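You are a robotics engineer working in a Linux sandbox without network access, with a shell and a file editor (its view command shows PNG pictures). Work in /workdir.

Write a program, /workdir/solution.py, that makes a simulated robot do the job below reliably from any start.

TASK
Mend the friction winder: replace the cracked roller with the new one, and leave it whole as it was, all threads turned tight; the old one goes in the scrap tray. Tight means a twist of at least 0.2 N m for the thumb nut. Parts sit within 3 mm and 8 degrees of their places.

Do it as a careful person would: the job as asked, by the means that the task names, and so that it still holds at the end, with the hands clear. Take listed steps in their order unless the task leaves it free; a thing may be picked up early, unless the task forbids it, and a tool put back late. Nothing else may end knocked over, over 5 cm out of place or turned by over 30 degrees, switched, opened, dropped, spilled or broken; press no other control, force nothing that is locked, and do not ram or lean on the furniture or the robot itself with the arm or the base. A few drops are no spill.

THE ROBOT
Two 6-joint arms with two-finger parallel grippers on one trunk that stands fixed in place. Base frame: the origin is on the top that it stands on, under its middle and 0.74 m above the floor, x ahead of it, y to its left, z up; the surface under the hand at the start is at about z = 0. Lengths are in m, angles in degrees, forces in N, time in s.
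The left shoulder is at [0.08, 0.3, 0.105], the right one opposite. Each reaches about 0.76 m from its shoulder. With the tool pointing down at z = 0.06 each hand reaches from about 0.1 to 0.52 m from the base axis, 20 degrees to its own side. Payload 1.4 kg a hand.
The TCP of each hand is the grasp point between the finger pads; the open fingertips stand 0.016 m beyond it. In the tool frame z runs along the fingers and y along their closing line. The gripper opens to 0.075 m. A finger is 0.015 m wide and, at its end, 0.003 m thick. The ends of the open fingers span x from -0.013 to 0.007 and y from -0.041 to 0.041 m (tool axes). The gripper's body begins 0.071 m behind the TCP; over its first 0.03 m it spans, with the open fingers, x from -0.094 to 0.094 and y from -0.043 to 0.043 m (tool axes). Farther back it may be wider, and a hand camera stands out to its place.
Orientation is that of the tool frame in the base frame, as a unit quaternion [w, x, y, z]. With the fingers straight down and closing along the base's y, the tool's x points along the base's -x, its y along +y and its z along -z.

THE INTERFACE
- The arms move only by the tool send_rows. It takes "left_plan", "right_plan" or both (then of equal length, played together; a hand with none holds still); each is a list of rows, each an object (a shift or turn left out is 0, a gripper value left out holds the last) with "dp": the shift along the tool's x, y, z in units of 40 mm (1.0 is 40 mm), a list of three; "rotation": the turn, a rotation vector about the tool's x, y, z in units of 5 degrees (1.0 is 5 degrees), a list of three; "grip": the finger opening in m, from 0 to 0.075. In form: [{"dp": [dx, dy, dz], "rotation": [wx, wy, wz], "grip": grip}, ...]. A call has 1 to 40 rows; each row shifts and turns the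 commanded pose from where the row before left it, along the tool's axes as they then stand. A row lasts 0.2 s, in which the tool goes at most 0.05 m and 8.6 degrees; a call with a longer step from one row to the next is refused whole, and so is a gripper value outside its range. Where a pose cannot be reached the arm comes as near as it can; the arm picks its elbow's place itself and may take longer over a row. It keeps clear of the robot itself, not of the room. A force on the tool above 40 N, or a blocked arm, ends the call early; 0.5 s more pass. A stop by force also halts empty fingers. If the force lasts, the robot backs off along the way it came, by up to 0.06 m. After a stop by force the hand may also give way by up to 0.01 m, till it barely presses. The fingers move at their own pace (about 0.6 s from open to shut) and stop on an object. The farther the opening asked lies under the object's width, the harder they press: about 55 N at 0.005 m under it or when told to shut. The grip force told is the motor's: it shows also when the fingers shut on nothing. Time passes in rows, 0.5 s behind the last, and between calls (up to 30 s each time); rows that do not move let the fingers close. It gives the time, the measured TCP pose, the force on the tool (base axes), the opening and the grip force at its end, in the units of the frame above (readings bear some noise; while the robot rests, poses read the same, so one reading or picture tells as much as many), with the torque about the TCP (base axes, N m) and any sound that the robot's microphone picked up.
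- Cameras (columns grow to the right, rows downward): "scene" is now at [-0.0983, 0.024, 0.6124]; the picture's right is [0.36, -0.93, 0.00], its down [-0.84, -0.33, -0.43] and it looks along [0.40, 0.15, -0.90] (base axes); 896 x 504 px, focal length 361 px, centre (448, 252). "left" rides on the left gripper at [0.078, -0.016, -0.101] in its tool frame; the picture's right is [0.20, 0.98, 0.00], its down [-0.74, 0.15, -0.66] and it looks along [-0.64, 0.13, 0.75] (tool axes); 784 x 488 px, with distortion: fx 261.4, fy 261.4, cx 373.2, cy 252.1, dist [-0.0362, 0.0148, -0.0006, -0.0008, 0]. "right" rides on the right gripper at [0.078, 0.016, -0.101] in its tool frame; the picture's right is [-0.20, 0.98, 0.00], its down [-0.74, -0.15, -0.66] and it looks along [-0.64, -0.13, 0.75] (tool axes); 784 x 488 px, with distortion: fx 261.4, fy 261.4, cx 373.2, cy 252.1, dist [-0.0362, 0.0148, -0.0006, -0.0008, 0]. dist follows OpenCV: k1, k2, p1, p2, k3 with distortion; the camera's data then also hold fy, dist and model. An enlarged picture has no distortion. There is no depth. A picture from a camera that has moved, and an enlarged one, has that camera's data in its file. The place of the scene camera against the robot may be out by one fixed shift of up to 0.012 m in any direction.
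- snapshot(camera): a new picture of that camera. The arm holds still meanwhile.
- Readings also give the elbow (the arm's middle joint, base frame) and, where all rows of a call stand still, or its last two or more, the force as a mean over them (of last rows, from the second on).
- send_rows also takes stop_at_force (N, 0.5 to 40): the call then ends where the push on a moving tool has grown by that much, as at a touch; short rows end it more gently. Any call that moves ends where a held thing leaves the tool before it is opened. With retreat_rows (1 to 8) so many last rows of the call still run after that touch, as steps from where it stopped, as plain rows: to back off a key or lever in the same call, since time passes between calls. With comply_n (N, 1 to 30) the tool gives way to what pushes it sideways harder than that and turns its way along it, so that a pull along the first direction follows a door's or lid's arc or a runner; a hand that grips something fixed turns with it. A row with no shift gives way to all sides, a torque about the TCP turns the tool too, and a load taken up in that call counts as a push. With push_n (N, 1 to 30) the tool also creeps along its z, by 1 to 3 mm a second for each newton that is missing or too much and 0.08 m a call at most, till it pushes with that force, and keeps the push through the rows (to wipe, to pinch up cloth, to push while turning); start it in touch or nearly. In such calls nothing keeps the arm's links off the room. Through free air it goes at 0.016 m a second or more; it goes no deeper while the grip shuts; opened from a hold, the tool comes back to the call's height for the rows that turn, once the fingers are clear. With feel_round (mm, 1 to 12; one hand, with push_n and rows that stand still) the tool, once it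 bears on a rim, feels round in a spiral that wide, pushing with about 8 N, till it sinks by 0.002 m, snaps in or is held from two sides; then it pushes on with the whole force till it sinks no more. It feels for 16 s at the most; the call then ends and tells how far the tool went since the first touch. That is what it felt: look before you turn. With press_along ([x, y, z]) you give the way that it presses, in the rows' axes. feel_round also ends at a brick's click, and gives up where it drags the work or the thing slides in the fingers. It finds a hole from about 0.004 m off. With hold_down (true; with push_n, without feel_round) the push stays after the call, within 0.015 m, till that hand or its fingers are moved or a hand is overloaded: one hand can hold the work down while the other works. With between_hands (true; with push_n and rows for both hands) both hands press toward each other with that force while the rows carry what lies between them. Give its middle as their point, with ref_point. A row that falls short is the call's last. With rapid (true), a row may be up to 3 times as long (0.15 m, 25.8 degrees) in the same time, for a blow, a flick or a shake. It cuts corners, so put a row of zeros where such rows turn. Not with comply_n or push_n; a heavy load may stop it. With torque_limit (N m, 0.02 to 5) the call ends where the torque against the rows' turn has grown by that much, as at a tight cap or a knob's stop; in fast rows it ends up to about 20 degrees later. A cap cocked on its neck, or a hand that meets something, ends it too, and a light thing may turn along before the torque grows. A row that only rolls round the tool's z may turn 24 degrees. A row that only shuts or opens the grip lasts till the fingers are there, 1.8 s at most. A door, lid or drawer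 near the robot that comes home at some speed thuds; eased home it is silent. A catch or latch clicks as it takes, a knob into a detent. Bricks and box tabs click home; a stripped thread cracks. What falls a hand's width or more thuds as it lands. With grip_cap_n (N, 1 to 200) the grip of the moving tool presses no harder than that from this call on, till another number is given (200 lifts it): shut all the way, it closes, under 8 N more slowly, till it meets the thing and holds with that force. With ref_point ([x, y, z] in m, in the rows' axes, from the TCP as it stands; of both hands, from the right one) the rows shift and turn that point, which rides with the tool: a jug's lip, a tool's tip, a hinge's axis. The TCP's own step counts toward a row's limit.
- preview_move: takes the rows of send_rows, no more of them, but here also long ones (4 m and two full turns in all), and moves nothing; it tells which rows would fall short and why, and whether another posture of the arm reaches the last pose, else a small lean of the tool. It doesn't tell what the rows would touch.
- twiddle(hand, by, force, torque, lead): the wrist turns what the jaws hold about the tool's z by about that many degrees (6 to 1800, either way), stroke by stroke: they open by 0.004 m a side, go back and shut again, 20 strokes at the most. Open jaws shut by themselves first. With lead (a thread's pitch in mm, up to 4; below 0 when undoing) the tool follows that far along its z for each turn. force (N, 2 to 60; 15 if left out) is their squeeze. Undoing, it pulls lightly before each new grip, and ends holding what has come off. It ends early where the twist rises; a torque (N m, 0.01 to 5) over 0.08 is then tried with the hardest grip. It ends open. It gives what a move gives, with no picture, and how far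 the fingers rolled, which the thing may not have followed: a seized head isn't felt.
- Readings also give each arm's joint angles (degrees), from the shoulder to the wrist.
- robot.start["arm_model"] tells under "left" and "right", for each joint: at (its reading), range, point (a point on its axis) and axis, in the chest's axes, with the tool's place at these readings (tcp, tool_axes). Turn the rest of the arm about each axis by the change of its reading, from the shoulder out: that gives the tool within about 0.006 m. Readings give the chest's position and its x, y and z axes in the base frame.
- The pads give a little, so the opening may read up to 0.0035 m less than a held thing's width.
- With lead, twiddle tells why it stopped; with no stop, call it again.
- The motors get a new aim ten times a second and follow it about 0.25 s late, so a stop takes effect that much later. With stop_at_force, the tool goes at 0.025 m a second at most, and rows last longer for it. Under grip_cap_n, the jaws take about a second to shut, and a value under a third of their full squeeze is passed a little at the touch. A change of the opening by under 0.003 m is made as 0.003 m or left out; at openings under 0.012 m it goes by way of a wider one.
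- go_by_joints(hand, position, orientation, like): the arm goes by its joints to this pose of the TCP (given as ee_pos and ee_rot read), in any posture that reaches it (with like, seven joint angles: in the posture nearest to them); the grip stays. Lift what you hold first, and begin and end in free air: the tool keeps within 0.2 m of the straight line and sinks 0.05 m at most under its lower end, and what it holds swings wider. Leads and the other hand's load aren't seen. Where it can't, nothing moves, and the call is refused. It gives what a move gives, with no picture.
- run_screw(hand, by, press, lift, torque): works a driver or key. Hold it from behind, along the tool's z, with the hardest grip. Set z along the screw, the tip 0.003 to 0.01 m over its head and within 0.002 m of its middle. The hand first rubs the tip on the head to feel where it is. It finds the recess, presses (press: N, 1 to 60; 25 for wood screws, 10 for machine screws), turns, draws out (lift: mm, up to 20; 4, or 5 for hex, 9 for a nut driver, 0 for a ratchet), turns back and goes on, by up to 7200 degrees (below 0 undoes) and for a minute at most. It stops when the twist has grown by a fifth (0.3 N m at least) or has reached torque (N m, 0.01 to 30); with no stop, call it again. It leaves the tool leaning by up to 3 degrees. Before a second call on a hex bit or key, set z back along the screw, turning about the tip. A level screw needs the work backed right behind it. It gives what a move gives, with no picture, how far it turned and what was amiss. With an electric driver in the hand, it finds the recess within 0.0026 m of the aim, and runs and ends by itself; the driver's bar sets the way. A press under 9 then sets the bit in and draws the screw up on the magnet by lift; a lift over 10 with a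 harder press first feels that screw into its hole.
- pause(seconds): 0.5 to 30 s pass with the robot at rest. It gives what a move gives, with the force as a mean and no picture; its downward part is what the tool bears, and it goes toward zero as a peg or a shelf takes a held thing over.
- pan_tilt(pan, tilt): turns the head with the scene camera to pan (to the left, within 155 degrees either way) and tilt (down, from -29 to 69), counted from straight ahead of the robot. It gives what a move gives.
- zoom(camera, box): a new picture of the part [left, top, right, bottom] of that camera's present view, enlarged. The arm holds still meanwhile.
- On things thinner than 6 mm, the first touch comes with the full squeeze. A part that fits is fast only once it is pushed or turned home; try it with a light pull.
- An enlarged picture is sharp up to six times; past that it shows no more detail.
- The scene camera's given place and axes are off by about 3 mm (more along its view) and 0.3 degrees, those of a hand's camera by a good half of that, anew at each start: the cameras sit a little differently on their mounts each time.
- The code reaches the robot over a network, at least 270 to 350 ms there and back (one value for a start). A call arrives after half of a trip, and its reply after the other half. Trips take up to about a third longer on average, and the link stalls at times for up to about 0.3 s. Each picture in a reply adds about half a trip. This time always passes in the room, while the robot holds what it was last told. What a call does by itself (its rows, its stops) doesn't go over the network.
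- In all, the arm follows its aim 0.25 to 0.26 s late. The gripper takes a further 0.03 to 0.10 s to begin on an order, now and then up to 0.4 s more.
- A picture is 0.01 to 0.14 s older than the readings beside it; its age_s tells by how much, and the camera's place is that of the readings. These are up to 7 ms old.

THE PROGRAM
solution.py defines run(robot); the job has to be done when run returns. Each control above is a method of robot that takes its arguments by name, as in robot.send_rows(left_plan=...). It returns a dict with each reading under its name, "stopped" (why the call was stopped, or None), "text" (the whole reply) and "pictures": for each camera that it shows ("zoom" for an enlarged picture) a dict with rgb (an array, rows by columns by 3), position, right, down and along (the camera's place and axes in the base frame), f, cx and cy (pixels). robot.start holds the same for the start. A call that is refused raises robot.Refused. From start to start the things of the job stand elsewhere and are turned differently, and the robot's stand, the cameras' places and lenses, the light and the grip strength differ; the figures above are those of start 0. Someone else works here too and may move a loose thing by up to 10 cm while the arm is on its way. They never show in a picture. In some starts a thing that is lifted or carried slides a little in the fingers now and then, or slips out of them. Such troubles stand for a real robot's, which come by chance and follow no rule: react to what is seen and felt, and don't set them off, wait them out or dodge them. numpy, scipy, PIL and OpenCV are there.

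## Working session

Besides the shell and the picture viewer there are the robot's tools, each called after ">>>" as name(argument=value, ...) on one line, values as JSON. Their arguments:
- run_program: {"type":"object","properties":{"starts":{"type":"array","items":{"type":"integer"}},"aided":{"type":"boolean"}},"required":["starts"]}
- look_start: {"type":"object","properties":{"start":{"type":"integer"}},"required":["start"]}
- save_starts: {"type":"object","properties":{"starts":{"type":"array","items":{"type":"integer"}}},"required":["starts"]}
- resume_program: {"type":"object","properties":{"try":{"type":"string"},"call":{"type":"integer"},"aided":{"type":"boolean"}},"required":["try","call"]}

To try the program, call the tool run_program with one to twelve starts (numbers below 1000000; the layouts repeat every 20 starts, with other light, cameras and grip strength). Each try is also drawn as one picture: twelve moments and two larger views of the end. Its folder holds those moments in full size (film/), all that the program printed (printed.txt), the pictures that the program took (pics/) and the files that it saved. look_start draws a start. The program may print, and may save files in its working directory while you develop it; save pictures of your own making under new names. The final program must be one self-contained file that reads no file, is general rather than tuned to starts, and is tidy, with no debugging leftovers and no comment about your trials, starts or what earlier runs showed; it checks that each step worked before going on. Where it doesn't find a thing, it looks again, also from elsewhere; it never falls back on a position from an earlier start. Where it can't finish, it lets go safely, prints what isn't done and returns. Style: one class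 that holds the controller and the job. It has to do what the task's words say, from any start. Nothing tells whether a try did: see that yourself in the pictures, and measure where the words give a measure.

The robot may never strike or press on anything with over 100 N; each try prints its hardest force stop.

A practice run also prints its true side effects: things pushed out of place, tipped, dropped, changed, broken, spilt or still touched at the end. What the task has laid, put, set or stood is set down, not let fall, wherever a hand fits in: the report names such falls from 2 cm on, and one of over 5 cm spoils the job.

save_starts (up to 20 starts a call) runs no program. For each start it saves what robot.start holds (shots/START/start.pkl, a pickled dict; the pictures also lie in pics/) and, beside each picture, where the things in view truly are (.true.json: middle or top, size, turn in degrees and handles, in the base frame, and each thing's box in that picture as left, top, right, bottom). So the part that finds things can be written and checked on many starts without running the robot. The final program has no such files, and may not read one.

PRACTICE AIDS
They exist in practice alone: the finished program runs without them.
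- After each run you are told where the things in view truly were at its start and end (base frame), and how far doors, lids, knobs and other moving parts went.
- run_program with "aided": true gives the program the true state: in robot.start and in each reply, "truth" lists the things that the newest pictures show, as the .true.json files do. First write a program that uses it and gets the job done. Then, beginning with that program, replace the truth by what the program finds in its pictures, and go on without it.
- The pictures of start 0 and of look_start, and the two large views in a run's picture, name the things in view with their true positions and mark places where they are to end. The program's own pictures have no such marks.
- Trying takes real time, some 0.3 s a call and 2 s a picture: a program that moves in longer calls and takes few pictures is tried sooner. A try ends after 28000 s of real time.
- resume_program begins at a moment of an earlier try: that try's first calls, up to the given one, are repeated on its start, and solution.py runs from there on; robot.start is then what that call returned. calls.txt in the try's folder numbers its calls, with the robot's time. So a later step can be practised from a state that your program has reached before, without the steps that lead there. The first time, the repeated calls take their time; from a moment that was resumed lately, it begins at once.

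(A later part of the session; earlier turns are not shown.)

```bash
cd /workdir; ls; wc -l src/*.py; cat src/f_job.py
```

```text
__pycache__
dev
pics
runs
shots
solution.py
src
src_ctx3
src_ctx4
src_ctx5
start0
  359 src/a_geom.py
   84 src/b_parts.py
  121 src/c_ctl.py
  154 src/d_move.py
  235 src/e_see.py
  489 src/f_job.py
  100 src/z_dev.py
 1542 total
    # ------------------------------------------------------------ taking hold and letting go

    @staticmethod
    def grasp_of(hold, spin, tilt=0):
        """A tool pose in the part's axes that has the fingertips at the hold's contact point."""
        return hold.axes @ downward((0, 0, 0), spin, hold.tilt + tilt) @ pose((0, 0, -PAD))

    @staticmethod
    def seats(part):
        """The poses in which the part may sit on the winder."""
        turns = range(0, 360, 15) if len(part.holds[0].spins) > 2 else [0]
        return [part.seat @ pose(turn=(0, 0, angle)) for angle in turns]

    @staticmethod
    def handy(part, hold, in_hand):
        """Whether the part, held so, can be put on the winder."""
        return (hold is part.holds[0] and 180 - lean(in_hand) < part.slant
                and norm(place(in_hand, hold.contact) - (0, 0, PAD)) < 8)

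    def askew(self, tool):
        """How far the hand is turned away from the arm's own direction."""
        return abs(wrapped(heading(tool) - self.bearing(tool)))

    def misses(self, tool):
        """How often the way to about this pose has ended in a mishap."""
        changes = [offset(tool, failed) for failed in self.failed]
        return sum(norm(change[:3]) < 30 and norm(change[3:]) < 18 for change in changes)

    def grasps(self, part):
        """The ways to take the part as it lies, the handiest first, each as its cost, its hold and the tool's pose."""
        found, itself = [], cKDTree(part.shape.cloud)
        asides = [0] if self.on_peg(part) else [0, 5, -5]
        for rank, hold in enumerate(part.holds):
            for spin, tilt in product(hold.spins, range(-180, 180, 10)):
                grasp = self.grasp_of(hold, spin, tilt)
                tool = part.pose @ grasp
                if (lean(tool) > 133 and abs(tool[2, 1]) < 0.55
                        and self.gap(itself, place(grasp, gripper_shape(round(hold.width + OPENING)).cloud)) > 3):
                    cost = hold.cost + rank / 10 + (tilt / 60) ** 2 + (not self.handy(part, hold, inv(grasp)))
                    cost += 2 * self.misses(tool) + self.askew(tool) / 1e4
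                    found += [(cost + abs(aside) / 10, hold, grasp @ pose((0, aside, 0))) for aside in asides]
        return sorted(found, key=first)

    def choose_grasp(self, part, goals):
        """The handiest grasp that leaves the hand room, both where the part is and at one of the goals."""
        obstacles, best = self.obstacles(part), (-np.inf, None, None)
        for cost, hold, grasp in self.grasps(part):
            if best[0] >= 1 - cost:
                break
            merit = self.ease(part.pose @ grasp, hold, obstacles, part.rise + 10 if self.on_peg(part) else 15)
            if goals and merit > max(SNUG, best[0] + cost) and self.handy(part, hold, inv(grasp)):
                merit = min(merit, self.choose_goal(hold, inv(grasp), goals, obstacles, part.rise + 10)[0])
            if merit > SNUG:
                best = max(best, (merit - cost, hold, grasp), key=first)
        if best[1] is None:
            raise RuntimeError(f"the hand can't get at the {part.name}")
        part.hold = best[1]
        return best[2]

    def choose_goal(self, hold, in_hand, goals, obstacles, rise):
        """The ease and the pose of the goal at which the hand, holding a part so, is best off."""
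        best = -np.inf, None
        for goal in sorted(goals, key=lambda goal: self.askew(goal @ inv(in_hand))):
            tool = goal @ inv(in_hand)
            best = max(best, (self.ease(tool, hold, obstacles, rise) - 0.3 * self.misses(tool), goal), key=first)
            if best[0] >= 1:
                break
        return best

    def yaw(self):
        """The tool's heading, within half a turn of the arm's."""
        tool = self.true_pose()
        return self.bearing(tool) + wrapped(heading(tool) - self.bearing(tool))

    def hover(self, part, tool):
        """The tool's pose raised till the fingertips are above the part."""
        return self.lifted(tool, max(tool[2, 3] + 25, place(part.pose, part.shape.corners)[:, 2].max() + 28))

    def reach_for(self, part, grasp):
        """Puts the open fingers round the part."""
        self.bound_for = part.pose @ grasp
        self.travel(self.hover(part, self.bound_for), part.hold.width + OPENING)
        if self.on_peg(part):
            self.check_winder()
        else:
            self.take_bearings()
        if part.state != "seated" and not self.locate(part) and part.state != "found again":
            part.state = "lost"
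            raise RuntimeError(f"the {part.name} isn't where it was")
        self.move(self.hover(part, part.pose @ grasp), raised(part.pose @ grasp, 8), stride=12.0)
        self.settle(part.pose @ grasp, 1.0)

    def close_on(self, part):
        self.grip(0)
        if abs(self.hand.width - part.hold.width) > 4:
            self.grip(part.hold.width + OPENING)
            part.state = "loose"
            raise RuntimeError(f"the fingers didn't get the {part.name}")
        part.in_hand = inv(self.true_pose()) @ part.pose
        part.in_hand[1, 3] -= place(part.in_hand, part.hold.contact)[1]
        part.state, self.held = "held", part

    def let_go(self):
        """Takes the strain off the held part and opens the fingers."""
        part, tool = self.held, self.true_pose()
        part.pose, part.state, self.held = tool @ part.in_hand, "loose", None
        self.strain(tool)
        self.grip(part.hold.width + OPENING)

    def back_off(self, part):
        self.move(raised(self.true_pose(), 12), self.hover(part, self.true_pose()), stride=12.0)

    def lower(self, target, push=5.5):
        """Lets the tool down to target till it presses by push (mm of lag). Returns how far short it stays."""
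        aim = self.true_pose()[2, 3] - target[2, 3]
        while aim > -push - 3 and self.lag()[2] > -push:
            aim -= 4
            self.strain(raised(target, aim), stride=2.0)
        return self.true_pose()[2, 3] - target[2, 3]

    def feel(self, tool):
        """Taps the held part round about on what it stands on till it sinks. Returns the tool's goal from there."""
        top = self.true_pose()[2, 3]
        for tap in range(1, 17):
            aside = (0.5 + 0.7 * np.sqrt(tap)) * np.array([np.cos(2.4 * tap), np.sin(2.4 * tap)])
            aim = nudged(tool, np.r_[aside, top - tool[2, 3], 0, 0, 1.5 * np.sin(1.7 * tap)])
            here = self.true_pose()
            self.strain(raised(here, top + 4 - here[2, 3]), raised(aim, 4), raised(aim, -7), stride=5.0)
            here = self.true_pose()
            if here[2, 3] < top - 2:
                return nudged(tool, offset(tool, here) * (1, 1, 0, 0, 0, 1))
            top = max(top, here[2, 3])
        return None

    def press_home(self):
        """Pushes the held part down on its peg till it has snapped home, or harder than any such fit takes."""
        tool = self.true_pose()
        for depth in range(8, 75, 4):
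            snapped = "snap" in self.told
            if self.strain(raised(tool, -depth), stride=2.5) or snapped or self.hand.push > 29:
                break
        self.strain(raised(tool, self.true_pose()[2, 3] - tool[2, 3]))

    def draw_off(self, part):
        """Draws the held part straight up till it is clear of its peg."""
        seated = upright(part.seat[:3, 3], heading(self.true_pose() @ part.in_hand)) @ inv(part.in_hand)
        aim = self.true_pose()[2, 3] - seated[2, 3]
        while self.true_pose()[2, 3] - seated[2, 3] < part.rise + 5:
            if self.lag()[2] > 34:
                self.strain(seated)
                raise RuntimeError(f"the {part.name} doesn't come off")
            aim += 5
            self.strain(raised(seated, aim), stride=2.5)
        self.move(self.true_pose())
        self.take_bearings()

    # ------------------------------------------------------------ the nuts

    def stroke_ends(self, nut):
        """The tool's least and greatest yaw between which it can turn the nut."""
        middle = 15 * round(self.bearing(nut.seat) / 15)
        ends = [middle, middle]
        for _ in range(6):
            for end, step in enumerate((-15, 15)):
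                tool = upright(nut.seat[:3, 3]) @ self.grasp_of(nut.hold, ends[end] + step)
                if min(self.room(tool), self.room(raised(tool, nut.rise + 8))) > 1.5:
                    ends[end] += step
        if ends[1] - ends[0] < 45:
            raise RuntimeError(f"the {nut.name} is out of reach")
        return ends

    @staticmethod
    def winding(nut, tool, angle, step=8.0, lead=True):
        """The tool's poses as it turns by angle about the nut's stud, following the thread."""
        axis = pose(nut.seat[:3, 3])
        return [axis @ upright((0, 0, lead * PITCH * turn / 360), turn) @ inv(axis) @ tool
                for turn in np.linspace(0, angle, 1 + int(np.ceil(abs(angle) / step)))[1:]]

    def comes_off(self):
        """Tries the held nut with a light pull; if it is fast, the hand goes back."""
        tool = self.true_pose()
        for aim in range(9, 22, 3):
            self.strain(raised(tool, aim))
            if self.true_pose()[2, 3] > tool[2, 3] + 3:
                return True
            if self.hand.push < -6.5:
                break
        self.strain(tool)
        return False

    def regrip(self, nut, yaw, height):
        """Opens, swings the hand to this yaw and takes the nut anew, which stands so high over its seat."""
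        self.let_go()
        nut.pose = raised(nut.seat, height)
        tool = upright(nut.pose[:3, 3]) @ self.grasp_of(nut.hold, yaw)
        path = self.winding(nut, tool, self.yaw() - yaw, 15.0, False)
        self.arrive(self.send([self.command_for(at) for at in path[::-1] + [tool] * 2], rapid=True))
        self.check_winder()
        self.settle(tool, 1.1)
        self.close_on(nut)

    def unscrew(self, nut):
        low, high = self.stroke_ends(nut)
        self.reach_for(nut, pose(turn=(0, 0, -heading(nut.pose))) @ self.grasp_of(nut.hold, low))
        self.close_on(nut)
        height = max(0.0, nut.pose[2, 3] - nut.seat[2, 3])
        for _ in range(int(12 * 360 / (high - low))):
            self.strain(*self.winding(nut, self.true_pose(), high - low))
            height = min(height + PITCH * (high - low) / 360, THREAD)
            if height > THREAD - 1.3 and self.comes_off():
                return
            self.regrip(nut, low, height)
        raise RuntimeError(f"the {nut.name} doesn't come off")

    def screw_on(self, nut):
        low, high = self.stroke_ends(nut)
        for attempt in range(5):
            tool = self.line_up(nut, upright(nut.seat[:3, 3], high - heading(inv(nut.in_hand))))
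            if self.lower(tool) > THREAD + 1.3 or attempt % 2:
                self.feel(tool)
            self.strain(*self.winding(nut, raised(self.true_pose(), -5), low - high))
            if not self.comes_off():
                break
        else:
            raise RuntimeError(f"the {nut.name} doesn't take its thread")
        height, running = THREAD - PITCH * (high - low) / 360, []
        for _ in range(int(12 * 360 / (high - low))):
            self.regrip(nut, high, height)
            if self.strain(*self.winding(nut, self.true_pose(), low - high), torque_limit=0.22):
                if self.tighten(nut, low, np.median(running or [0.05])):
                    return
            else:
                running.append(self.hand.twist)
            height = max(height - PITCH * (high - low) / 360, 0)
        raise RuntimeError(f"the {nut.name} doesn't come tight")

    def tighten(self, nut, low, running):
        """Turns the nut on in small steps, as far as yaw low, till its twist is well over what is asked."""
        firm = 0
        for tool in self.winding(nut, self.true_pose(), min(low - 5 - self.yaw(), -3), 2.5):
            self.strain(tool)
            firm += self.hand.twist - running > TWIST
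            if firm == 2:
                return True
        return False

    # ------------------------------------------------------------ the steps

    def pick(self, part, goals=()):
        """Gets the part into the hand, off the winder or off the table."""
        if part.state == "lost":
            self.seek(part)
        if part is not self.held:
            on_peg = self.on_peg(part)
            if on_peg and part.shape is NUT:
                self.unscrew(part)
            else:
                self.reach_for(part, self.choose_grasp(part, goals))
                self.close_on(part)
            if on_peg:
                self.draw_off(part)
            else:
                self.move(raised(self.true_pose(), 15), stride=8.0)
        self.check_grasp()

    @staticmethod
    def laid(part):
        """The held part's pose on the table: at rest, or as near to that as the hand can lean."""
        turn = swing((part.hold.rest @ inv(part.in_hand))[:3, 2], (0, 0, -1))
        at = pose(turn=turn * (1 - 38 / max(38, norm(turn)))) @ part.hold.rest
        fingers = place(at @ inv(part.in_hand), gripper_shape(round(part.hold.width + OPENING)).corners)
        return raised(at, -min(*place(at, part.shape.corners)[:, 2], *(fingers[:, 2] - 0.5)))

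    def spots(self, part, obstacles):
        """Places of bare table, near the seat and off the arm's foot first, each with the poses that fit there."""
        points = TABLE[::7, ::7][self.bare[::7, ::7] > 24]
        turns = [upright((0, 0, 0), yaw) @ self.laid(part) for yaw in range(0, 360, 15)]
        outline = part.shape.cloud[::4]
        cramped = (250 - norm(points[:, :2] - self.hand.points[0, :2], axis=1)).clip(0)
        for point in points[np.argsort(norm(points - part.seat[:3, 3], axis=1) + 2 * cramped)]:
            poses = [pose(point) @ turn for turn in turns]
            poses = [at for at in poses if self.bare[cells(place(at, outline))].min() > 14]
            poses = [at for at in poses if self.gap(obstacles, place(at, outline)) > 28]
            if part.hold is not part.holds[0]:
                poses = [at for at in poses if self.within_reach(part.holds[0], at)]
            if poses:
                yield poses

    def within_reach(self, hold, at):
        """Whether the arm can take a part in this hold after it has been set down so."""
        rest = upright(at[:3, 3], heading(at)) @ hold.rest
        return any(self.room(rest @ self.grasp_of(hold, spin)) > 10 for spin in hold.spins)

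    def park(self, part):
        """Takes the part and sets it down on bare table."""
        self.pick(part)
        obstacles, best = self.obstacles(), (SNUG, None)
        for poses in islice(self.spots(part, obstacles), 120):
            best = max(best, self.choose_goal(part.hold, part.in_hand, poses, obstacles, 30), key=first)
            if best[0] >= 1:
                break
        if best[1] is None:
            raise RuntimeError(f"there is no place to put the {part.name}")
        self.bound_for = best[1] @ inv(part.in_hand)
        self.travel(raised(self.bound_for, 16))
        self.check_grasp()
        self.set_down(part, best[1])

    def set_down(self, part, goal):
        """Lets the held part down till it stands, lets go and looks how it has come to lie."""
        self.move(raised(goal @ inv(part.in_hand), 9), stride=8.0)
        self.settle(raised(goal @ inv(part.in_hand), 7), 2.0)
        if self.lower(goal @ inv(part.in_hand), 4.0) > 8:
            self.bare[norm(TABLE[..., :2] - goal[:2, 3], axis=2) < 60] = 0
            raise RuntimeError(f"something lies where the {part.name} was to go")
        self.let_go()
        part.pose = raised(part.pose, goal[2, 3] - part.pose[2, 3])
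        self.back_off(part)
        if lean(goal @ inv(part.hold.rest)) > 3 or not self.locate(part, (3, 3, 0.7, 1, 1, 3)):
            self.spot(part)

    def in_tray(self, part):
        return part is not self.held and np.abs(place(inv(self.tray.pose) @ part.pose, part.shape.middle)).max() < 48

    def scrap(self, roller):
        """Takes the cracked roller off its pin and lays it in the scrap tray."""
        if roller.state == "lost":
            self.seek(roller)
        if self.in_tray(roller):
            return
        self.pick(roller)
        tray = self.tray
        for height in (100, 75):
            self.travel(self.lifted(downward(tray.pose[:3, 3], self.bearing(tray.pose)), height))
            if not self.find_tray(tray, self.picture(self.hand.name)):
                tray.state = "lost"
                raise RuntimeError("the scrap tray isn't where it was")
        self.check_grasp()
        goal = self.lifted(downward(tray.pose[:3, 3], self.bearing(tray.pose)), 40) @ roller.in_hand
        goal[:2, 3] += tray.pose[:2, 3] - place(goal, roller.shape.middle)[:2]
        goal[2, 3] += TRAY_FLOOR - place(goal, roller.shape.corners)[:, 2].min()
        self.move(self.lifted(goal @ inv(roller.in_hand), 70))
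        self.set_down(roller, goal)
        self.find_tray(tray, self.picture(self.hand.name))
        if not self.in_tray(roller):
            raise RuntimeError("the cracked roller isn't in the scrap tray")

    def fetch(self, part):
        """Gets the part into the hand so that it can go on the winder, setting it down anew till it is righted."""
        for _ in range(5):
            self.pick(part, self.seats(part))
            if self.handy(part, part.hold, part.in_hand):
                return
            self.park(part)
        raise RuntimeError(f"the {part.name} can't be righted")

    def line_up(self, part, goal):
        """Brings the held part just over its peg. Returns the tool's pose that has it at goal."""
        self.travel(raised(goal @ inv(part.in_hand), part.rise + 9))
        self.check_winder()
        self.check_grasp()
        tool = goal @ inv(part.in_hand)
        self.settle(raised(tool, part.rise + 3), 0.6)
        return tool

    def put_on(self, part, goal, within):
        """Lowers the held part over its peg till it stands within so much of goal."""
        for _ in range(4):
            tool = self.line_up(part, goal)
            for _ in range(4):
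                if self.lower(tool) < within:
                    return
                tool = self.feel(tool)
                if tool is None:
                    break
            self.draw_off(part)
        raise RuntimeError(f"the {part.name} doesn't go on")

    def fit(self, part):
        """Puts the part in its place on the winder and makes it fast."""
        self.fetch(part)
        if part.shape is NUT:
            self.screw_on(part)
        else:
            goal = self.choose_goal(part.hold, part.in_hand, self.seats(part), self.obstacles(), part.rise + 10)[1]
            pushed = part.name in ("cone", "crank")
            self.put_on(part, goal, part.rise - 4 if pushed else 2.5)
            if pushed:
                self.press_home()
        self.let_go()
        self.back_off(part)
        self.take_bearings()
        part.pose = raised(part.seat, max(0, part.pose[2, 3] - part.seat[2, 3]))
        self.locate(part, (1, 1, 3, 1, 1, 3))
        if part.pose[2, 3] - part.seat[2, 3] > 2.5:
            raise RuntimeError(f"the {part.name} doesn't sit home")
        part.pose, part.state = part.seat, "seated"

    # ------------------------------------------------------------ the job

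    def look_down(self, shift=(0, 60), turn=10):
        """Takes the hand to a place from which its camera sees the whole winder."""
        at = pose(self.winder[:3, 3] + (*shift, 0))
        self.travel(self.lifted(downward(at[:3, 3], self.bearing(at) + turn), 170), None if self.held else 50)

    def get_oriented(self):
        """Finds the things with the scene camera, then learns the arm's errors from a few looks at the winder."""
        for _ in range(3):
            self.withdraw()
            self.survey()
            self.hand.doubt[6:12, 6:12] += np.diag(ERROR_SPREAD[6:12] ** 2)
            looks = 0
            for shift, turn in (((25, 110), -25), ((0, 60), 10), ((0, 0), -45)):
                self.look_down(shift, turn)
                if self.hand.mount is self.hand.stated_mount:
                    self.find_fingers()
                looks += self.take_bearings(rough=looks < 2)
            if looks >= 2:
                return
        raise RuntimeError("the hand's camera doesn't find the winder")

    def get_free(self):
        """Takes all strain off the hand and lifts it. A part that is still on its peg is left there."""
        self.hand.command = self.hand.aim
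        if self.held:
            self.held.pose = self.true_pose() @ self.held.in_hand
            if self.on_peg(self.held):
                self.let_go()
        tool = self.true_pose()
        self.strain(raised(tool, 10), self.lifted(tool, tool[2, 3] + 45), stride=12.0)
        self.hand.command = self.hand.reading

    def recover(self):
        """Gets the hand free after a mishap and makes sure where the winder stands."""
        self.failed.append(self.bound_for)
        self.get_free()
        self.look_down()
        if self.tray.state == "lost" or not (self.take_bearings() or self.find_winder(self.hand.name) is not None):
            self.get_oriented()

    def persist(self, step, *parts, recover=None):
        """Does a step, beginning it anew after a mishap."""
        for _ in range(8):
            try:
                if self.upset:
                    (recover or self.recover)()
                    self.upset = False
                return step(*parts)
            except (RuntimeError, self.robot.Refused) as trouble:
                print(f"Mishap: {trouble}.")
                self.upset = True
        raise RuntimeError("the same step failed again and again")

    def prepare(self):
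        """Gets the right hand out of the way and finds the work. The search for the new roller begins at the winder."""
        self.hand = self.hands["right"]
        self.persist(self.withdraw, recover=self.get_free)
        self.hand = self.hands["left"]
        self.persist(self.get_oriented, recover=self.get_free)
        self.parts["new roller"].pose = self.winder

    def finish(self):
        """Sets down what the hand may still hold and takes it clear of the work."""
        if self.held:
            self.park(self.held)
        self.withdraw()

    def mend(self):
        """Takes the winder apart down to its roller, changes that, and builds it up again."""
        above = ["cone", "crank", "crank-end nut", "cone-end nut", "bar"]
        steps = ([("take off", self.park, name) for name in above] + [("scrap", self.scrap, "cracked roller")]
                 + [("fit", self.fit, name) for name in ["new roller"] + above[::-1]])
        try:
            self.prepare()
            while steps:
                _, step, name = steps[0]
                self.persist(step, self.parts[name])
                del steps[0]
            print("The winder is mended.")
        except RuntimeError as trouble:
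            print(f"Giving up, as {trouble}. Not done:", ", ".join(f"{verb} the {name}" for verb, _, name in steps))
        try:
            self.persist(self.finish, recover=self.get_free)
        except RuntimeError:
            print("Not done: take the hand clear of the work")


def run(robot):
    Mender(robot).mend()
```

```bash
cd /workdir; cat src/a_geom.py src/b_parts.py
```

```text
from functools import cache
from itertools import islice, pairwise, product
from operator import itemgetter
from types import SimpleNamespace

import cv2
import numpy as np
from numpy.linalg import inv, norm
from scipy.spatial import ConvexHull, cKDTree
from scipy.spatial.transform import Rotation

first = itemgetter(0)

# ---------------------------------------------------------------- rigid poses


def pose(shift=(0, 0, 0), turn=(0, 0, 0)):
    """A 4 x 4 pose from a shift and a rotation vector."""
    matrix = np.eye(4)
    matrix[:3, :3] = cv2.Rodrigues(np.radians(np.asarray(turn, float)))[0]
    matrix[:3, 3] = shift
    return matrix


def frame(axes, origin):
    """The pose that has these (rounded) axes and this origin."""
    left, _, right = np.linalg.svd(np.transpose(axes))
    matrix = pose(origin)
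    matrix[:3, :3] = left @ right
    return matrix


def twist(matrix):
    """The shift and the rotation vector of a pose, as six numbers."""
    return np.r_[matrix[:3, 3], Rotation.from_matrix(matrix[:3, :3]).as_rotvec(degrees=True)]


def offset(start, end):
    """The shift and the turn, in world axes, that lead from one pose to another."""
    return np.r_[end[:3, 3] - start[:3, 3], twist(end @ inv(start))[3:]]


def nudged(matrix, change):
    """The pose shifted, and turned about its own origin, along the world's axes."""
    result = pose(turn=change[3:]) @ matrix
    result[:3, 3] = matrix[:3, 3] + change[:3]
    return result


def raised(matrix, height):
    return pose((0, 0, height)) @ matrix


def place(matrix, points):
    return np.asarray(points, float) @ matrix[:3, :3].T + matrix[:3, 3]


def swing(start, end):
    """The rotation vector of the shortest turn from one direction to another."""
    axis = np.cross(start, end)
    return axis / (norm(axis) + 1e-9) * np.degrees(np.arctan2(norm(axis), np.dot(start, end)))


def heading(matrix):
    """The turn of a pose about the vertical, going by its y axis."""
    return np.degrees(np.arctan2(-matrix[0, 1], matrix[1, 1]))


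def lean(matrix):
    """The angle between a pose's z axis and the vertical."""
    return np.degrees(np.arccos(np.clip(matrix[2, 2], -1, 1)))


def upright(position, yaw=0.0):
    return pose(position, (0, 0, yaw))


def downward(position, yaw, pitch=0.0):
    """A tool pose with the fingers down, looking along yaw, the tips tilted ahead by pitch."""
    return upright(position, yaw) @ pose(turn=(0, 180 - pitch, 0))


def wrapped(angle):
    return (angle + 180) % 360 - 180


# ---------------------------------------------------------------- shapes


def skin(hull, grain, most):
    """Points spread over the faces of a convex hull, one for each grain of their area."""
    random = np.random.default_rng(0)
    faces = hull[ConvexHull(hull).simplices]
    areas = norm(np.cross(faces[:, 1] - faces[:, 0], faces[:, 2] - faces[:, 0]), axis=1) / 2
    faces = faces[random.choice(len(faces), 30 + min(int(areas.sum() / grain), most), p=areas / areas.sum())]
    return np.vstack([hull, np.einsum("nk,nkd->nd", random.dirichlet([0.5] * 3, len(faces)), faces)])


def shape(*pieces, fine=True):
    """Joins pieces to a shape: rings, lines and flanks show as edges, hulls hide things, clouds give distances."""
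    joined = {key: [item for piece in pieces for item in piece.get(key, [])]
              for key in ("rings", "lines", "flanks", "hulls")}
    corners = np.vstack(joined["hulls"])
    return SimpleNamespace(planes=[np.unique(ConvexHull(hull).equations.round(5), axis=0)
                                   for hull in joined["hulls"]],
                           cloud=np.vstack([skin(hull, 15, 500) for hull in joined["hulls"]]),
                           fine_cloud=fine and np.vstack([skin(hull, 3, 20000) for hull in joined["hulls"]]),
                           corners=corners, middle=(corners.min(0) + corners.max(0)) / 2,
                           span=np.ptp(corners, axis=0).max(), **joined)


def turned(profile, y=0.0, rings=()):
    """A round piece from its (height, radius) profile, with the rings that show on it."""
    around = np.linspace(0, 2 * np.pi, 20, endpoint=False)
    steps = [(low, high) for low, high in pairwise(profile) if high[0] > low[0]]
    return {"rings": [(y, z, radius) for z, radius in rings],
            "flanks": [(y, *low, *high) for low, high in steps],
            "hulls": [np.vstack([np.c_[radius * np.cos(around), y + radius * np.sin(around),
                                       np.full(20, z)] for z, radius in step]) for step in steps]}


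def block(x_range, y_range, z_range, edges_at=()):
    """A box with its outline showing at the given heights."""
    outline = [(x_range[i], y_range[j]) for i, j in ((0, 0), (1, 0), (1, 1), (0, 1))]
    return {"lines": [((*outline[i - 1], z), (*outline[i], z)) for z in edges_at for i in range(4)],
            "hulls": [np.array([(*corner, z) for corner in outline for z in z_range], float)]}


def tray_shape(height):
    """The four walls of a tray."""
    return shape(*[block(x, y, (0, height)) for x, y in (((-50, -47), (-60, 60)), ((47, 50), (-60, 60)),
                                                         ((-50, 50), (-60, -57)), ((-50, 50), (57, 60)))])


@cache
def gripper_shape(width):
    """The fingers at this opening, the gripper's body, its camera and the wrist, in tool axes."""
    pieces = []
    for side in (1, -1):
        def at(x, thickness, z):
            return np.array([x, side * (width / 2 + thickness), z])
        front, heel, back = at(7, 0, 16), at(-5.4, 0, 16), at(-41.6, 1.6, -25)
        tip, knee, root = at(7, 3.0, 16), at(7, 7.8, -10.9), at(7, 23.4, -48)
        pieces.append({"lines": [(a + 0.1 * (b - a), b + 0.1 * (a - b)) for a, b in
                                 ((front, heel), (heel, back), (tip, knee), (knee, root))] + [(front, tip)],
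                       "hulls": [np.array([front, heel, tip, knee, at(-5.4, 3, 16), at(7, 1, -10.9),
                                           at(-29, 1, -10.9), at(-29, 7, -10.9)]),
                                 np.array([knee, at(7, 1, -10.9), at(-29, 1, -10.9), at(-29, 7, -10.9),
                                           at(7, 2, -68), at(7, 32, -68), at(-80, 2, -68), at(-80, 25, -68)])]})
    return shape(*pieces, block((-90, 5), (-60, 60), (-100, -66)), block((-100, -80), (-15, 15), (-100, -58)),
                 block((82, 100), (-40, 40), (-125, -104)), block((-100, -5), (-45, 45), (-270, -130)), fine=False)


def edge_points(form, eye, spacing):
    """Points on the edges of a shape as seen from eye, and the edges' directions there."""
    lines = [np.array(line, float) for line in form.lines]
    for y, z0, r0, z1, r1 in form.flanks:
        sight = (r0 + (r1 - r0) * (eye[2] - z0) / (z1 - z0)) / np.hypot(eye[0], eye[1] - y)
        if abs(sight) < 1:
            for angle in np.arctan2(eye[1] - y, eye[0]) + np.array([1, -1]) * np.arccos(sight):
                lines.append(np.array([(r * np.cos(angle), y + r * np.sin(angle), z)
                                       for z, r in ((z0, r0), (z1, r1))]))
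    points, ways = [], []
    for start, end in lines:
        count = max(1, int(norm(end - start) / spacing))
        points.append(start + np.outer((np.arange(count) + 0.5) / count, end - start))
        ways.append(np.tile((end - start) / norm(end - start), (count, 1)))
    for y, z, radius in form.rings:
        angle = np.linspace(0, 2 * np.pi, max(16, int(2 * np.pi * radius / spacing)), endpoint=False)
        points.append(np.c_[radius * np.cos(angle), y + radius * np.sin(angle), np.full(len(angle), z)])
        ways.append(np.c_[-np.sin(angle), np.cos(angle), 0 * angle])
    return np.vstack(points), np.vstack(ways)


def hidden(things, eye, points):
    """Which of the points one of the things hides from eye."""
    result = np.zeros(len(points), bool)
    for thing in things:
        local = place(inv(thing.pose), points)
        local_eye = place(inv(thing.pose), eye)
        rays = local_eye - local
        for planes in [planes for planes in thing.shape.planes if (planes @ (*local_eye, 1)).max() > 2]:
            depth = -(local @ planes[:, :3].T + planes[:, 3] + getattr(thing, "margin", 0.15))
            rate = rays @ planes[:, :3].T
            crossing = depth / np.where(np.abs(rate) < 1e-9, 1e-9, rate)
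            result |= (np.where(rate < 0, crossing, 0).max(1).clip(0)
                       < np.where(rate >= 0, crossing, 1).min(1).clip(None, 1))
    return result


# ---------------------------------------------------------------- pictures


def pixels(view, points):
    """Where world points lie in the picture."""
    local = (np.asarray(points, float) - view.pose[:3, 3]) @ view.pose[:3, :3]
    return local[..., :2] / np.maximum(local[..., 2:], 1.0) * view.f + view.centre


def in_picture(view, spots, border=5):
    return np.all((spots >= border) & (spots < np.array(view.size) - border), axis=-1)


def visible_edges(view, things, others, spacing):
    """The world points and directions of the things' edges that show in the picture."""
    eye = view.pose[:3, 3]
    found = [(thing.pose, *edge_points(thing.shape, place(inv(thing.pose), eye), spacing)) for thing in things]
    points = np.vstack([place(at, local) for at, local, _ in found])
    ways = np.vstack([way @ at[:3, :3].T for at, _, way in found])
    shown = in_picture(view, pixels(view, points))
    shown[shown] = ~hidden(things + others, eye, points[shown])
    return points[shown], ways[shown]


def edge_normals(view, points, ways):
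    along = pixels(view, points + 0.1 * ways) - pixels(view, points)
    return along[..., ::-1] * (1, -1) / (norm(along, axis=-1, keepdims=True) + 1e-9)


def edge_offsets(view, spots, normals, blur):
    """How far along each normal the picture's edge lies, and how sure that is (0 to 1)."""
    steps = np.arange(-int(3 * blur) - 2, int(3 * blur) + 2.1, 0.5)
    grid = spots[:, None] + steps[None, :, None] * normals[:, None]
    along = (normals[:, ::-1] * (1, -1))[:, None]
    profile = sum(cv2.remap(view.smooth, (grid + side * along).astype(np.float32), None, cv2.INTER_LINEAR,
                            borderMode=cv2.BORDER_REPLICATE) for side in (-1.5, 0, 1.5)) / 3
    slope = norm(profile[:, 2:] - profile[:, :-2], axis=2)
    before, middle, after = slope[:, :-2], slope[:, 1:-1], slope[:, 2:]
    distance = steps[2:-2] + 0.25 * (before - after) / np.minimum(before - 2 * middle + after, -1e-6)
    peak = (middle > before) & (middle >= after) & (middle > 3.5)
    weight = peak * np.minimum(middle / 14, 1) * np.exp(-0.5 * (distance / blur) ** 2)
    total = weight.sum(1)
    return (weight * distance).sum(1) / (total + 1e-9), np.minimum(total, 1)


def align(view, things, others, pivot, spread, start=None, blurs=(5, 3.5, 2.5, 1.7, 1.2, 1, 1), spacing=1.5):
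    """Moves the things as one till their edges lie on the picture's.

    spread is how far they may shift along and turn about the pivot's axes. Returns that
    motion in the world, the share of the edges that was found, and the number of edge points.
    """
    change = np.zeros(6) if start is None else np.array(start, float)
    for stage, blur in enumerate(blurs):
        if stage % 2 == 0:
            motion = pivot @ pose(change[:3], change[3:]) @ inv(pivot)
            moved = [SimpleNamespace(shape=thing.shape, pose=motion @ thing.pose) for thing in things]
            points, ways = visible_edges(view, moved, others, spacing)
            if len(points) < 12:
                return SimpleNamespace(motion=np.eye(4), change=change, score=0.0, count=0)
            back = inv(motion @ pivot)
            local, ways = place(back, points), ways @ back[:3, :3].T
        for _ in range(2):
            at = pivot @ pose(change[:3], change[3:])
            spots = pixels(view, place(at, local))
            normals = edge_normals(view, place(at, local), ways @ at[:3, :3].T)
            error, sure = edge_offsets(view, spots, normals, blur)
            trials = [pivot @ pose(tried[:3], tried[3:]) for tried in change + 0.01 * np.eye(6)]
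            slopes = np.array([((pixels(view, place(trial, local)) - spots) * normals).sum(1) / 0.01
                               for trial in trials])
            weighted = slopes * sure / (1.5 * blur) ** 2
            prior = 1 / np.square(spread)
            change += np.linalg.solve(weighted @ slopes.T + np.diag(prior), weighted @ error - prior * change)
    return SimpleNamespace(motion=pivot @ pose(change[:3], change[3:]) @ inv(pivot), change=change,
                           score=float(sure.mean()), count=len(sure))


def edge_maps(view, blur):
    """For eight edge directions: how near each pixel is to such an edge (0 to 1)."""
    across, down = (cv2.Sobel(view.smooth, cv2.CV_32F, *order) / 8 for order in ((1, 0), (0, 1)))
    whole = np.sqrt((across ** 2 + down ** 2).sum(2))
    maps = []
    for angle in np.arange(8) * np.pi / 8:
        slope = norm(across * np.float32(np.cos(angle)) + down * np.float32(np.sin(angle)), axis=2)
        strength = np.clip((slope - 3) / 10, 0, 1) * (slope > 0.92 * whole)
        maps.append(cv2.GaussianBlur(cv2.dilate(strength, np.ones((blur, blur))), (0, 0), blur / 3))
    return np.array(maps)


def search(view, things, others, pivot, spread, blur=7, draws=12000, keep=6):
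    """Like align, but tries many starts first, for things whose place is only roughly known."""
    points, ways = visible_edges(view, things, others, 1.5)
    if len(points) < 12:
        return align(view, things, others, pivot, spread)
    random = np.random.default_rng(0)
    chosen = random.permutation(len(points))[:140]
    local = place(inv(pivot), points[chosen])
    ends = place(inv(pivot), points[chosen] + 0.1 * ways[chosen])
    if blur not in view.maps:
        view.maps[blur] = edge_maps(view, blur)
    maps = view.maps[blur]

    def scores(changes):
        turns = Rotation.from_rotvec(changes[:, 3:], degrees=True).as_matrix().transpose(0, 2, 1)
        spots, next_spots = (pixels(view, place(pivot, source @ turns + changes[:, None, :3]))
                             for source in (local, ends))
        along = next_spots - spots
        direction = np.rint(np.arctan2(-along[..., 0], along[..., 1]) * 8 / np.pi).astype(int) % 8
        index = np.clip(np.rint(spots).astype(int), 0, np.array(view.size) - 1)
        return (maps[direction, index[..., 1], index[..., 0]] * in_picture(view, spots)).mean(1)

    changes = random.normal(size=(draws, 6)) * spread
    merit = np.concatenate([scores(batch) for batch in np.array_split(changes, 1 + draws // 3000)])
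    best = changes[np.argsort(-merit)[:60]]
    for scale in (0.2, 0.12, 0.07, 0.04):
        trials = best[:, None] + random.normal(size=(len(best), 50, 6)) * spread * scale
        trials[:, 0] = best
        merit = scores(trials.reshape(-1, 6)).reshape(len(best), 50)
        best = trials[np.arange(len(best)), merit.argmax(1)]
    fits = [align(view, things, others, pivot, spread, start, blurs=(3.5, 2.5, 1.7, 1.2, 1))
            for start in best[np.argsort(-merit.max(1))[:keep]]]
    most = max(fit.count for fit in fits)
    return max(fits, key=lambda fit: fit.score * min(1.0, fit.count / (0.8 * most + 1)))


def tints(view, height=0.0):
    """The picture on the TABLE grid at this height, as log red and blue to green, and log green.

    They are counted from the table's own values, which takes out the light and the camera's cast.
    """
    spots = pixels(view, TABLE + (0, 0, height))
    red, green, blue = np.moveaxis(cv2.remap(view.smooth, spots.astype(np.float32), None, cv2.INTER_LINEAR), -1, 0) + 4
    values = np.log(np.stack([red / green, blue / green, green]))
    wood = in_picture(view, spots) & (values[0] > 0.08) & (values[0] < 0.45) & (values[1] < -0.18) & (values[2] > 4)
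    return np.where(in_picture(view, spots), values - np.median(values[:, wood], axis=1)[:, None, None], np.nan)


def showing(colour, view, height=0.0):
    """The cells of the TABLE grid, at this height, that have this colour in the picture."""
    red, blue, _ = tints(view, height)
    return (red > colour[0][0]) & (red < colour[0][1]) & (blue > colour[1][0]) & (blue < colour[1][1])


def patches(mask, gap, least):
    """The poses of the larger patches of a mask on the TABLE grid, with y along their longer side."""
    closed = cv2.morphologyEx(cv2.morphologyEx(mask.astype(np.uint8), cv2.MORPH_OPEN, np.ones((2, 2))),
                              cv2.MORPH_CLOSE, np.ones((gap // CELL, gap // CELL)))
    count, labels, stats, _ = cv2.connectedComponentsWithStats(closed)
    found = []
    for label in sorted(range(1, count), key=lambda label: -stats[label, cv2.CC_STAT_AREA]):
        if stats[label, cv2.CC_STAT_AREA] * CELL ** 2 >= least:
            centre, sides, angle = cv2.minAreaRect(TABLE[labels == label][:, :2].astype(np.float32))
            found.append(SimpleNamespace(pose=upright((*centre, 0), angle + 90 * (sides[0] > sides[1])),
                                         sides=sorted(sides)))
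    return found


def standing_out(mask, eye, thing):
    """How much more of a mask on the TABLE grid lies behind the thing, as seen from eye, than just around it."""
    near = norm(TABLE[..., :2] - thing.pose[:2, 3], axis=2) < thing.shape.span + 60
    behind = np.zeros(mask.shape, np.uint8)
    behind[near] = hidden([thing], eye, TABLE[near])
    around = cv2.dilate(behind, np.ones((7, 7))) > behind
    return mask[behind > 0].mean() - mask[around].mean() if behind.any() else 0.0


def cells(points):
    """The indices on the TABLE grid of the cells that these points lie over."""
    index = np.rint((np.asarray(points)[..., :2] - TABLE[0, 0, :2]) / CELL).astype(int)
    return tuple(np.moveaxis(np.clip(index, 0, np.array(TABLE.shape[:2]) - 1), -1, 0))


# ---------------------------------------------------------------- the things

CELL = 2
TABLE = np.stack(np.meshgrid(np.arange(0, 560, CELL), np.arange(-500, 640, CELL), 0.0, indexing="ij"), -1)[:, :, 0]

STUD_Y, SHAFT_Y, PIN_Y = 101.8, 30.0, -43.3
STUD_TOP, SHAFT_TOP, PIN_TOP = 57.2, 65.0, 64.0
BASE = shape(block((-57.6, 57.6), (-119.4, 119.4), (0, 12.4), [12.4]),
             *[turned([(12, 9), (40, 9), (40, 3), (STUD_TOP, 3)], y, [(40, 9)]) for y in (STUD_Y, -STUD_Y)],
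             turned([(12, 4), (PIN_TOP, 4)], PIN_Y))
WHEEL = shape(turned([(0, 54.9), (17.3, 54.9), (17.3, 7.9), (51, 7.9)], rings=[(17.3, 54.9), (17.3, 47.8)]))
BAR = shape(block((-15, 15), (-115.8, 115.8), (0, 8), [0, 8]),
            {"rings": [(SHAFT_Y, 8, 8.4), (PIN_Y, 8, 4.2), (STUD_Y, 8, 3.1), (-STUD_Y, 8, 3.1)]})
NUT = shape(turned([(0, 9), (5.7, 9), (5.7, 12.6), (14.8, 12.6), (16, 11.8)],
                   rings=[(0, 3.25), (0, 9), (5.7, 12.6), (16, 11.8), (16, 3.25)]))
CONE = shape(turned([(0, 34), (3.8, 34), (3.8, 20), (71, 18), (74, 15)], rings=[(3.8, 34), (74, 15)]))
CRANK = shape(turned([(0, 13), (25, 13)], rings=[(0, 13), (25, 12.9)]),
              block((-6.8, 6.8), (11, 40), (18, 24.6), [24.6]),
              turned([(24.6, 6.9), (50, 6.9), (53, 4)], 34, rings=[(50, 6.9), (53, 4)]))
ROLLER = shape(turned([(0, 16), (2, 18), (20, 18), (22, 16)],
                      rings=[(0, 4.25), (0, 7), (2, 18), (20, 18), (22, 7), (22, 4.25)]))
TRAY_FLOOR = 4.0
# The robot's own posts: the scene camera's mast and the arms' feet.
STAND = np.vstack([place(pose((x, y, z)), skin(turned([(0, radius), (50, radius)])["hulls"][0], 15, 500))
                   for x, y, radius, top in ((10, 0, 50, 350), (60, 300, 45, 100), (60, -300, 45, 100))
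                   for z in range(0, top, 50)])
PITCH, THREAD = 1.0, 6.0
TWIST = 0.36
OPENING, PAD = 15.0, 11.0


def hold(contact, width, spins=range(0, 360, 15), tilt=0, rest=(0, 0, 0), top=(0, 0, 1), cost=0.0):
    """A way to take a part: with the fingertips at contact, where it is width wide.

    The hand comes from top and looks along one of the spins, best with this tilt. It sets the part down
    turned by rest. A hold with a high cost is a last resort.
    """
    return SimpleNamespace(contact=contact, width=width, spins=spins, tilt=tilt, rest=pose(turn=rest),
                           axes=pose(contact, swing((0, 0, 1), top)), cost=cost)


def lying(turns, step=30):
    """The ways in which a part may lie: turned by one of the turns, and then about the vertical."""
    return [upright((0, 0, 0), yaw) @ pose(turn=turn) for turn in turns for yaw in range(0, 360, step)]


def kind(form, seat, peg=0.0, colour=None, holds=(), lies=(), sure=0.6, slant=36):
    """What is known of a part.

    seat is its place on the winder and peg the height that its foot has to clear to come off. It goes on
    only in the first of its holds, within slant of the fingers' line. A good picture shows the share sure of its edges.
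    """
    return dict(shape=form, seat=pose(seat), rise=peg - seat[2], colour=colour, holds=holds,
                hold=next(iter(holds), None), lies=lies, sure=sure, slant=slant)


# Colours as tints gives them: the ranges of red and of blue.
PALE, BRASS, ORANGE = ((-0.3, -0.07), (0.15, 0.55)), ((-0.07, 0.28), (-0.95, -0.27)), ((0.3, 0.7), (-0.6, 0.0))
RED, TEAL = ((0.35, 9), (0.08, 9)), ((-9, -0.36), (-9, 0.45))
TRAYS = {"scrap tray": (tray_shape(28), RED), "spares tray": (tray_shape(12), PALE)}
ON_END = lying([(0, 0, 0), (180, 0, 0)], 360)
BY_FACES = dict(spins=[0, 180], rest=(90, 0, 0), top=(0, 1, 0), cost=10)
ANY_NUT = dict(colour=BRASS, holds=[hold((0, 0, 8.5), 24.5), hold((0, 0, 8), 16, **BY_FACES)],
               lies=ON_END + lying([(52, 0, 0), (90, 0, 0)]), sure=0.53, slant=8)
ANY_ROLLER = dict(holds=[hold((0, 0, 14), 35), hold((0, 0, 11), 22, **BY_FACES)],
                  lies=ON_END[:1] + lying([(90, 0, 0)]) + lying([(30, 0, 0)], 60))
TIPPED = (-34, 0, 0)
KINDS = {"base": kind(BASE, (0, 0, 0)),
         "wheel": kind(WHEEL, (0, SHAFT_Y, 14)),
         "cone": kind(CONE, (0, PIN_Y, 49), PIN_TOP, PALE, [hold((0, 0, z), 37) for z in (45, 25, 62)],
                      ON_END[:1] + lying([(103, 0, 0)])),
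         "crank": kind(CRANK, (0, SHAFT_Y, 50), SHAFT_TOP, PALE,
                       [hold((0, 0, 14), 25, [-90], -15, TIPPED), hold((0, 14, 21), 53.5, [0, 180]),
                        hold((0, 34, 41), 13.5, rest=TIPPED)],
                       lying([TIPPED, (0, 90, 0), (0, -90, 0), (-140, 0, 0)])),
         "crank-end nut": kind(NUT, (0, STUD_Y, 48), STUD_TOP, **ANY_NUT),
         "cone-end nut": kind(NUT, (0, -STUD_Y, 48), STUD_TOP, **ANY_NUT),
         "bar": kind(BAR, (0, 0, 40), SHAFT_TOP, PALE,
                     [hold((0, y, z), 29.5, [-90, 90]) for y, z in ((-4, 6.5), (-4, 9), (45, 8), (-45, 8))],
                     lying([(0, 0, 0), (0, 28, 0), (0, -28, 0), (10, 0, 0), (-10, 0, 0)], 180), sure=0.85),
         "cracked roller": kind(ROLLER, (0, PIN_Y, 14), PIN_TOP, PALE, **ANY_ROLLER),
         "new roller": kind(ROLLER, (0, PIN_Y, 14), PIN_TOP, ORANGE, **ANY_ROLLER)}
```

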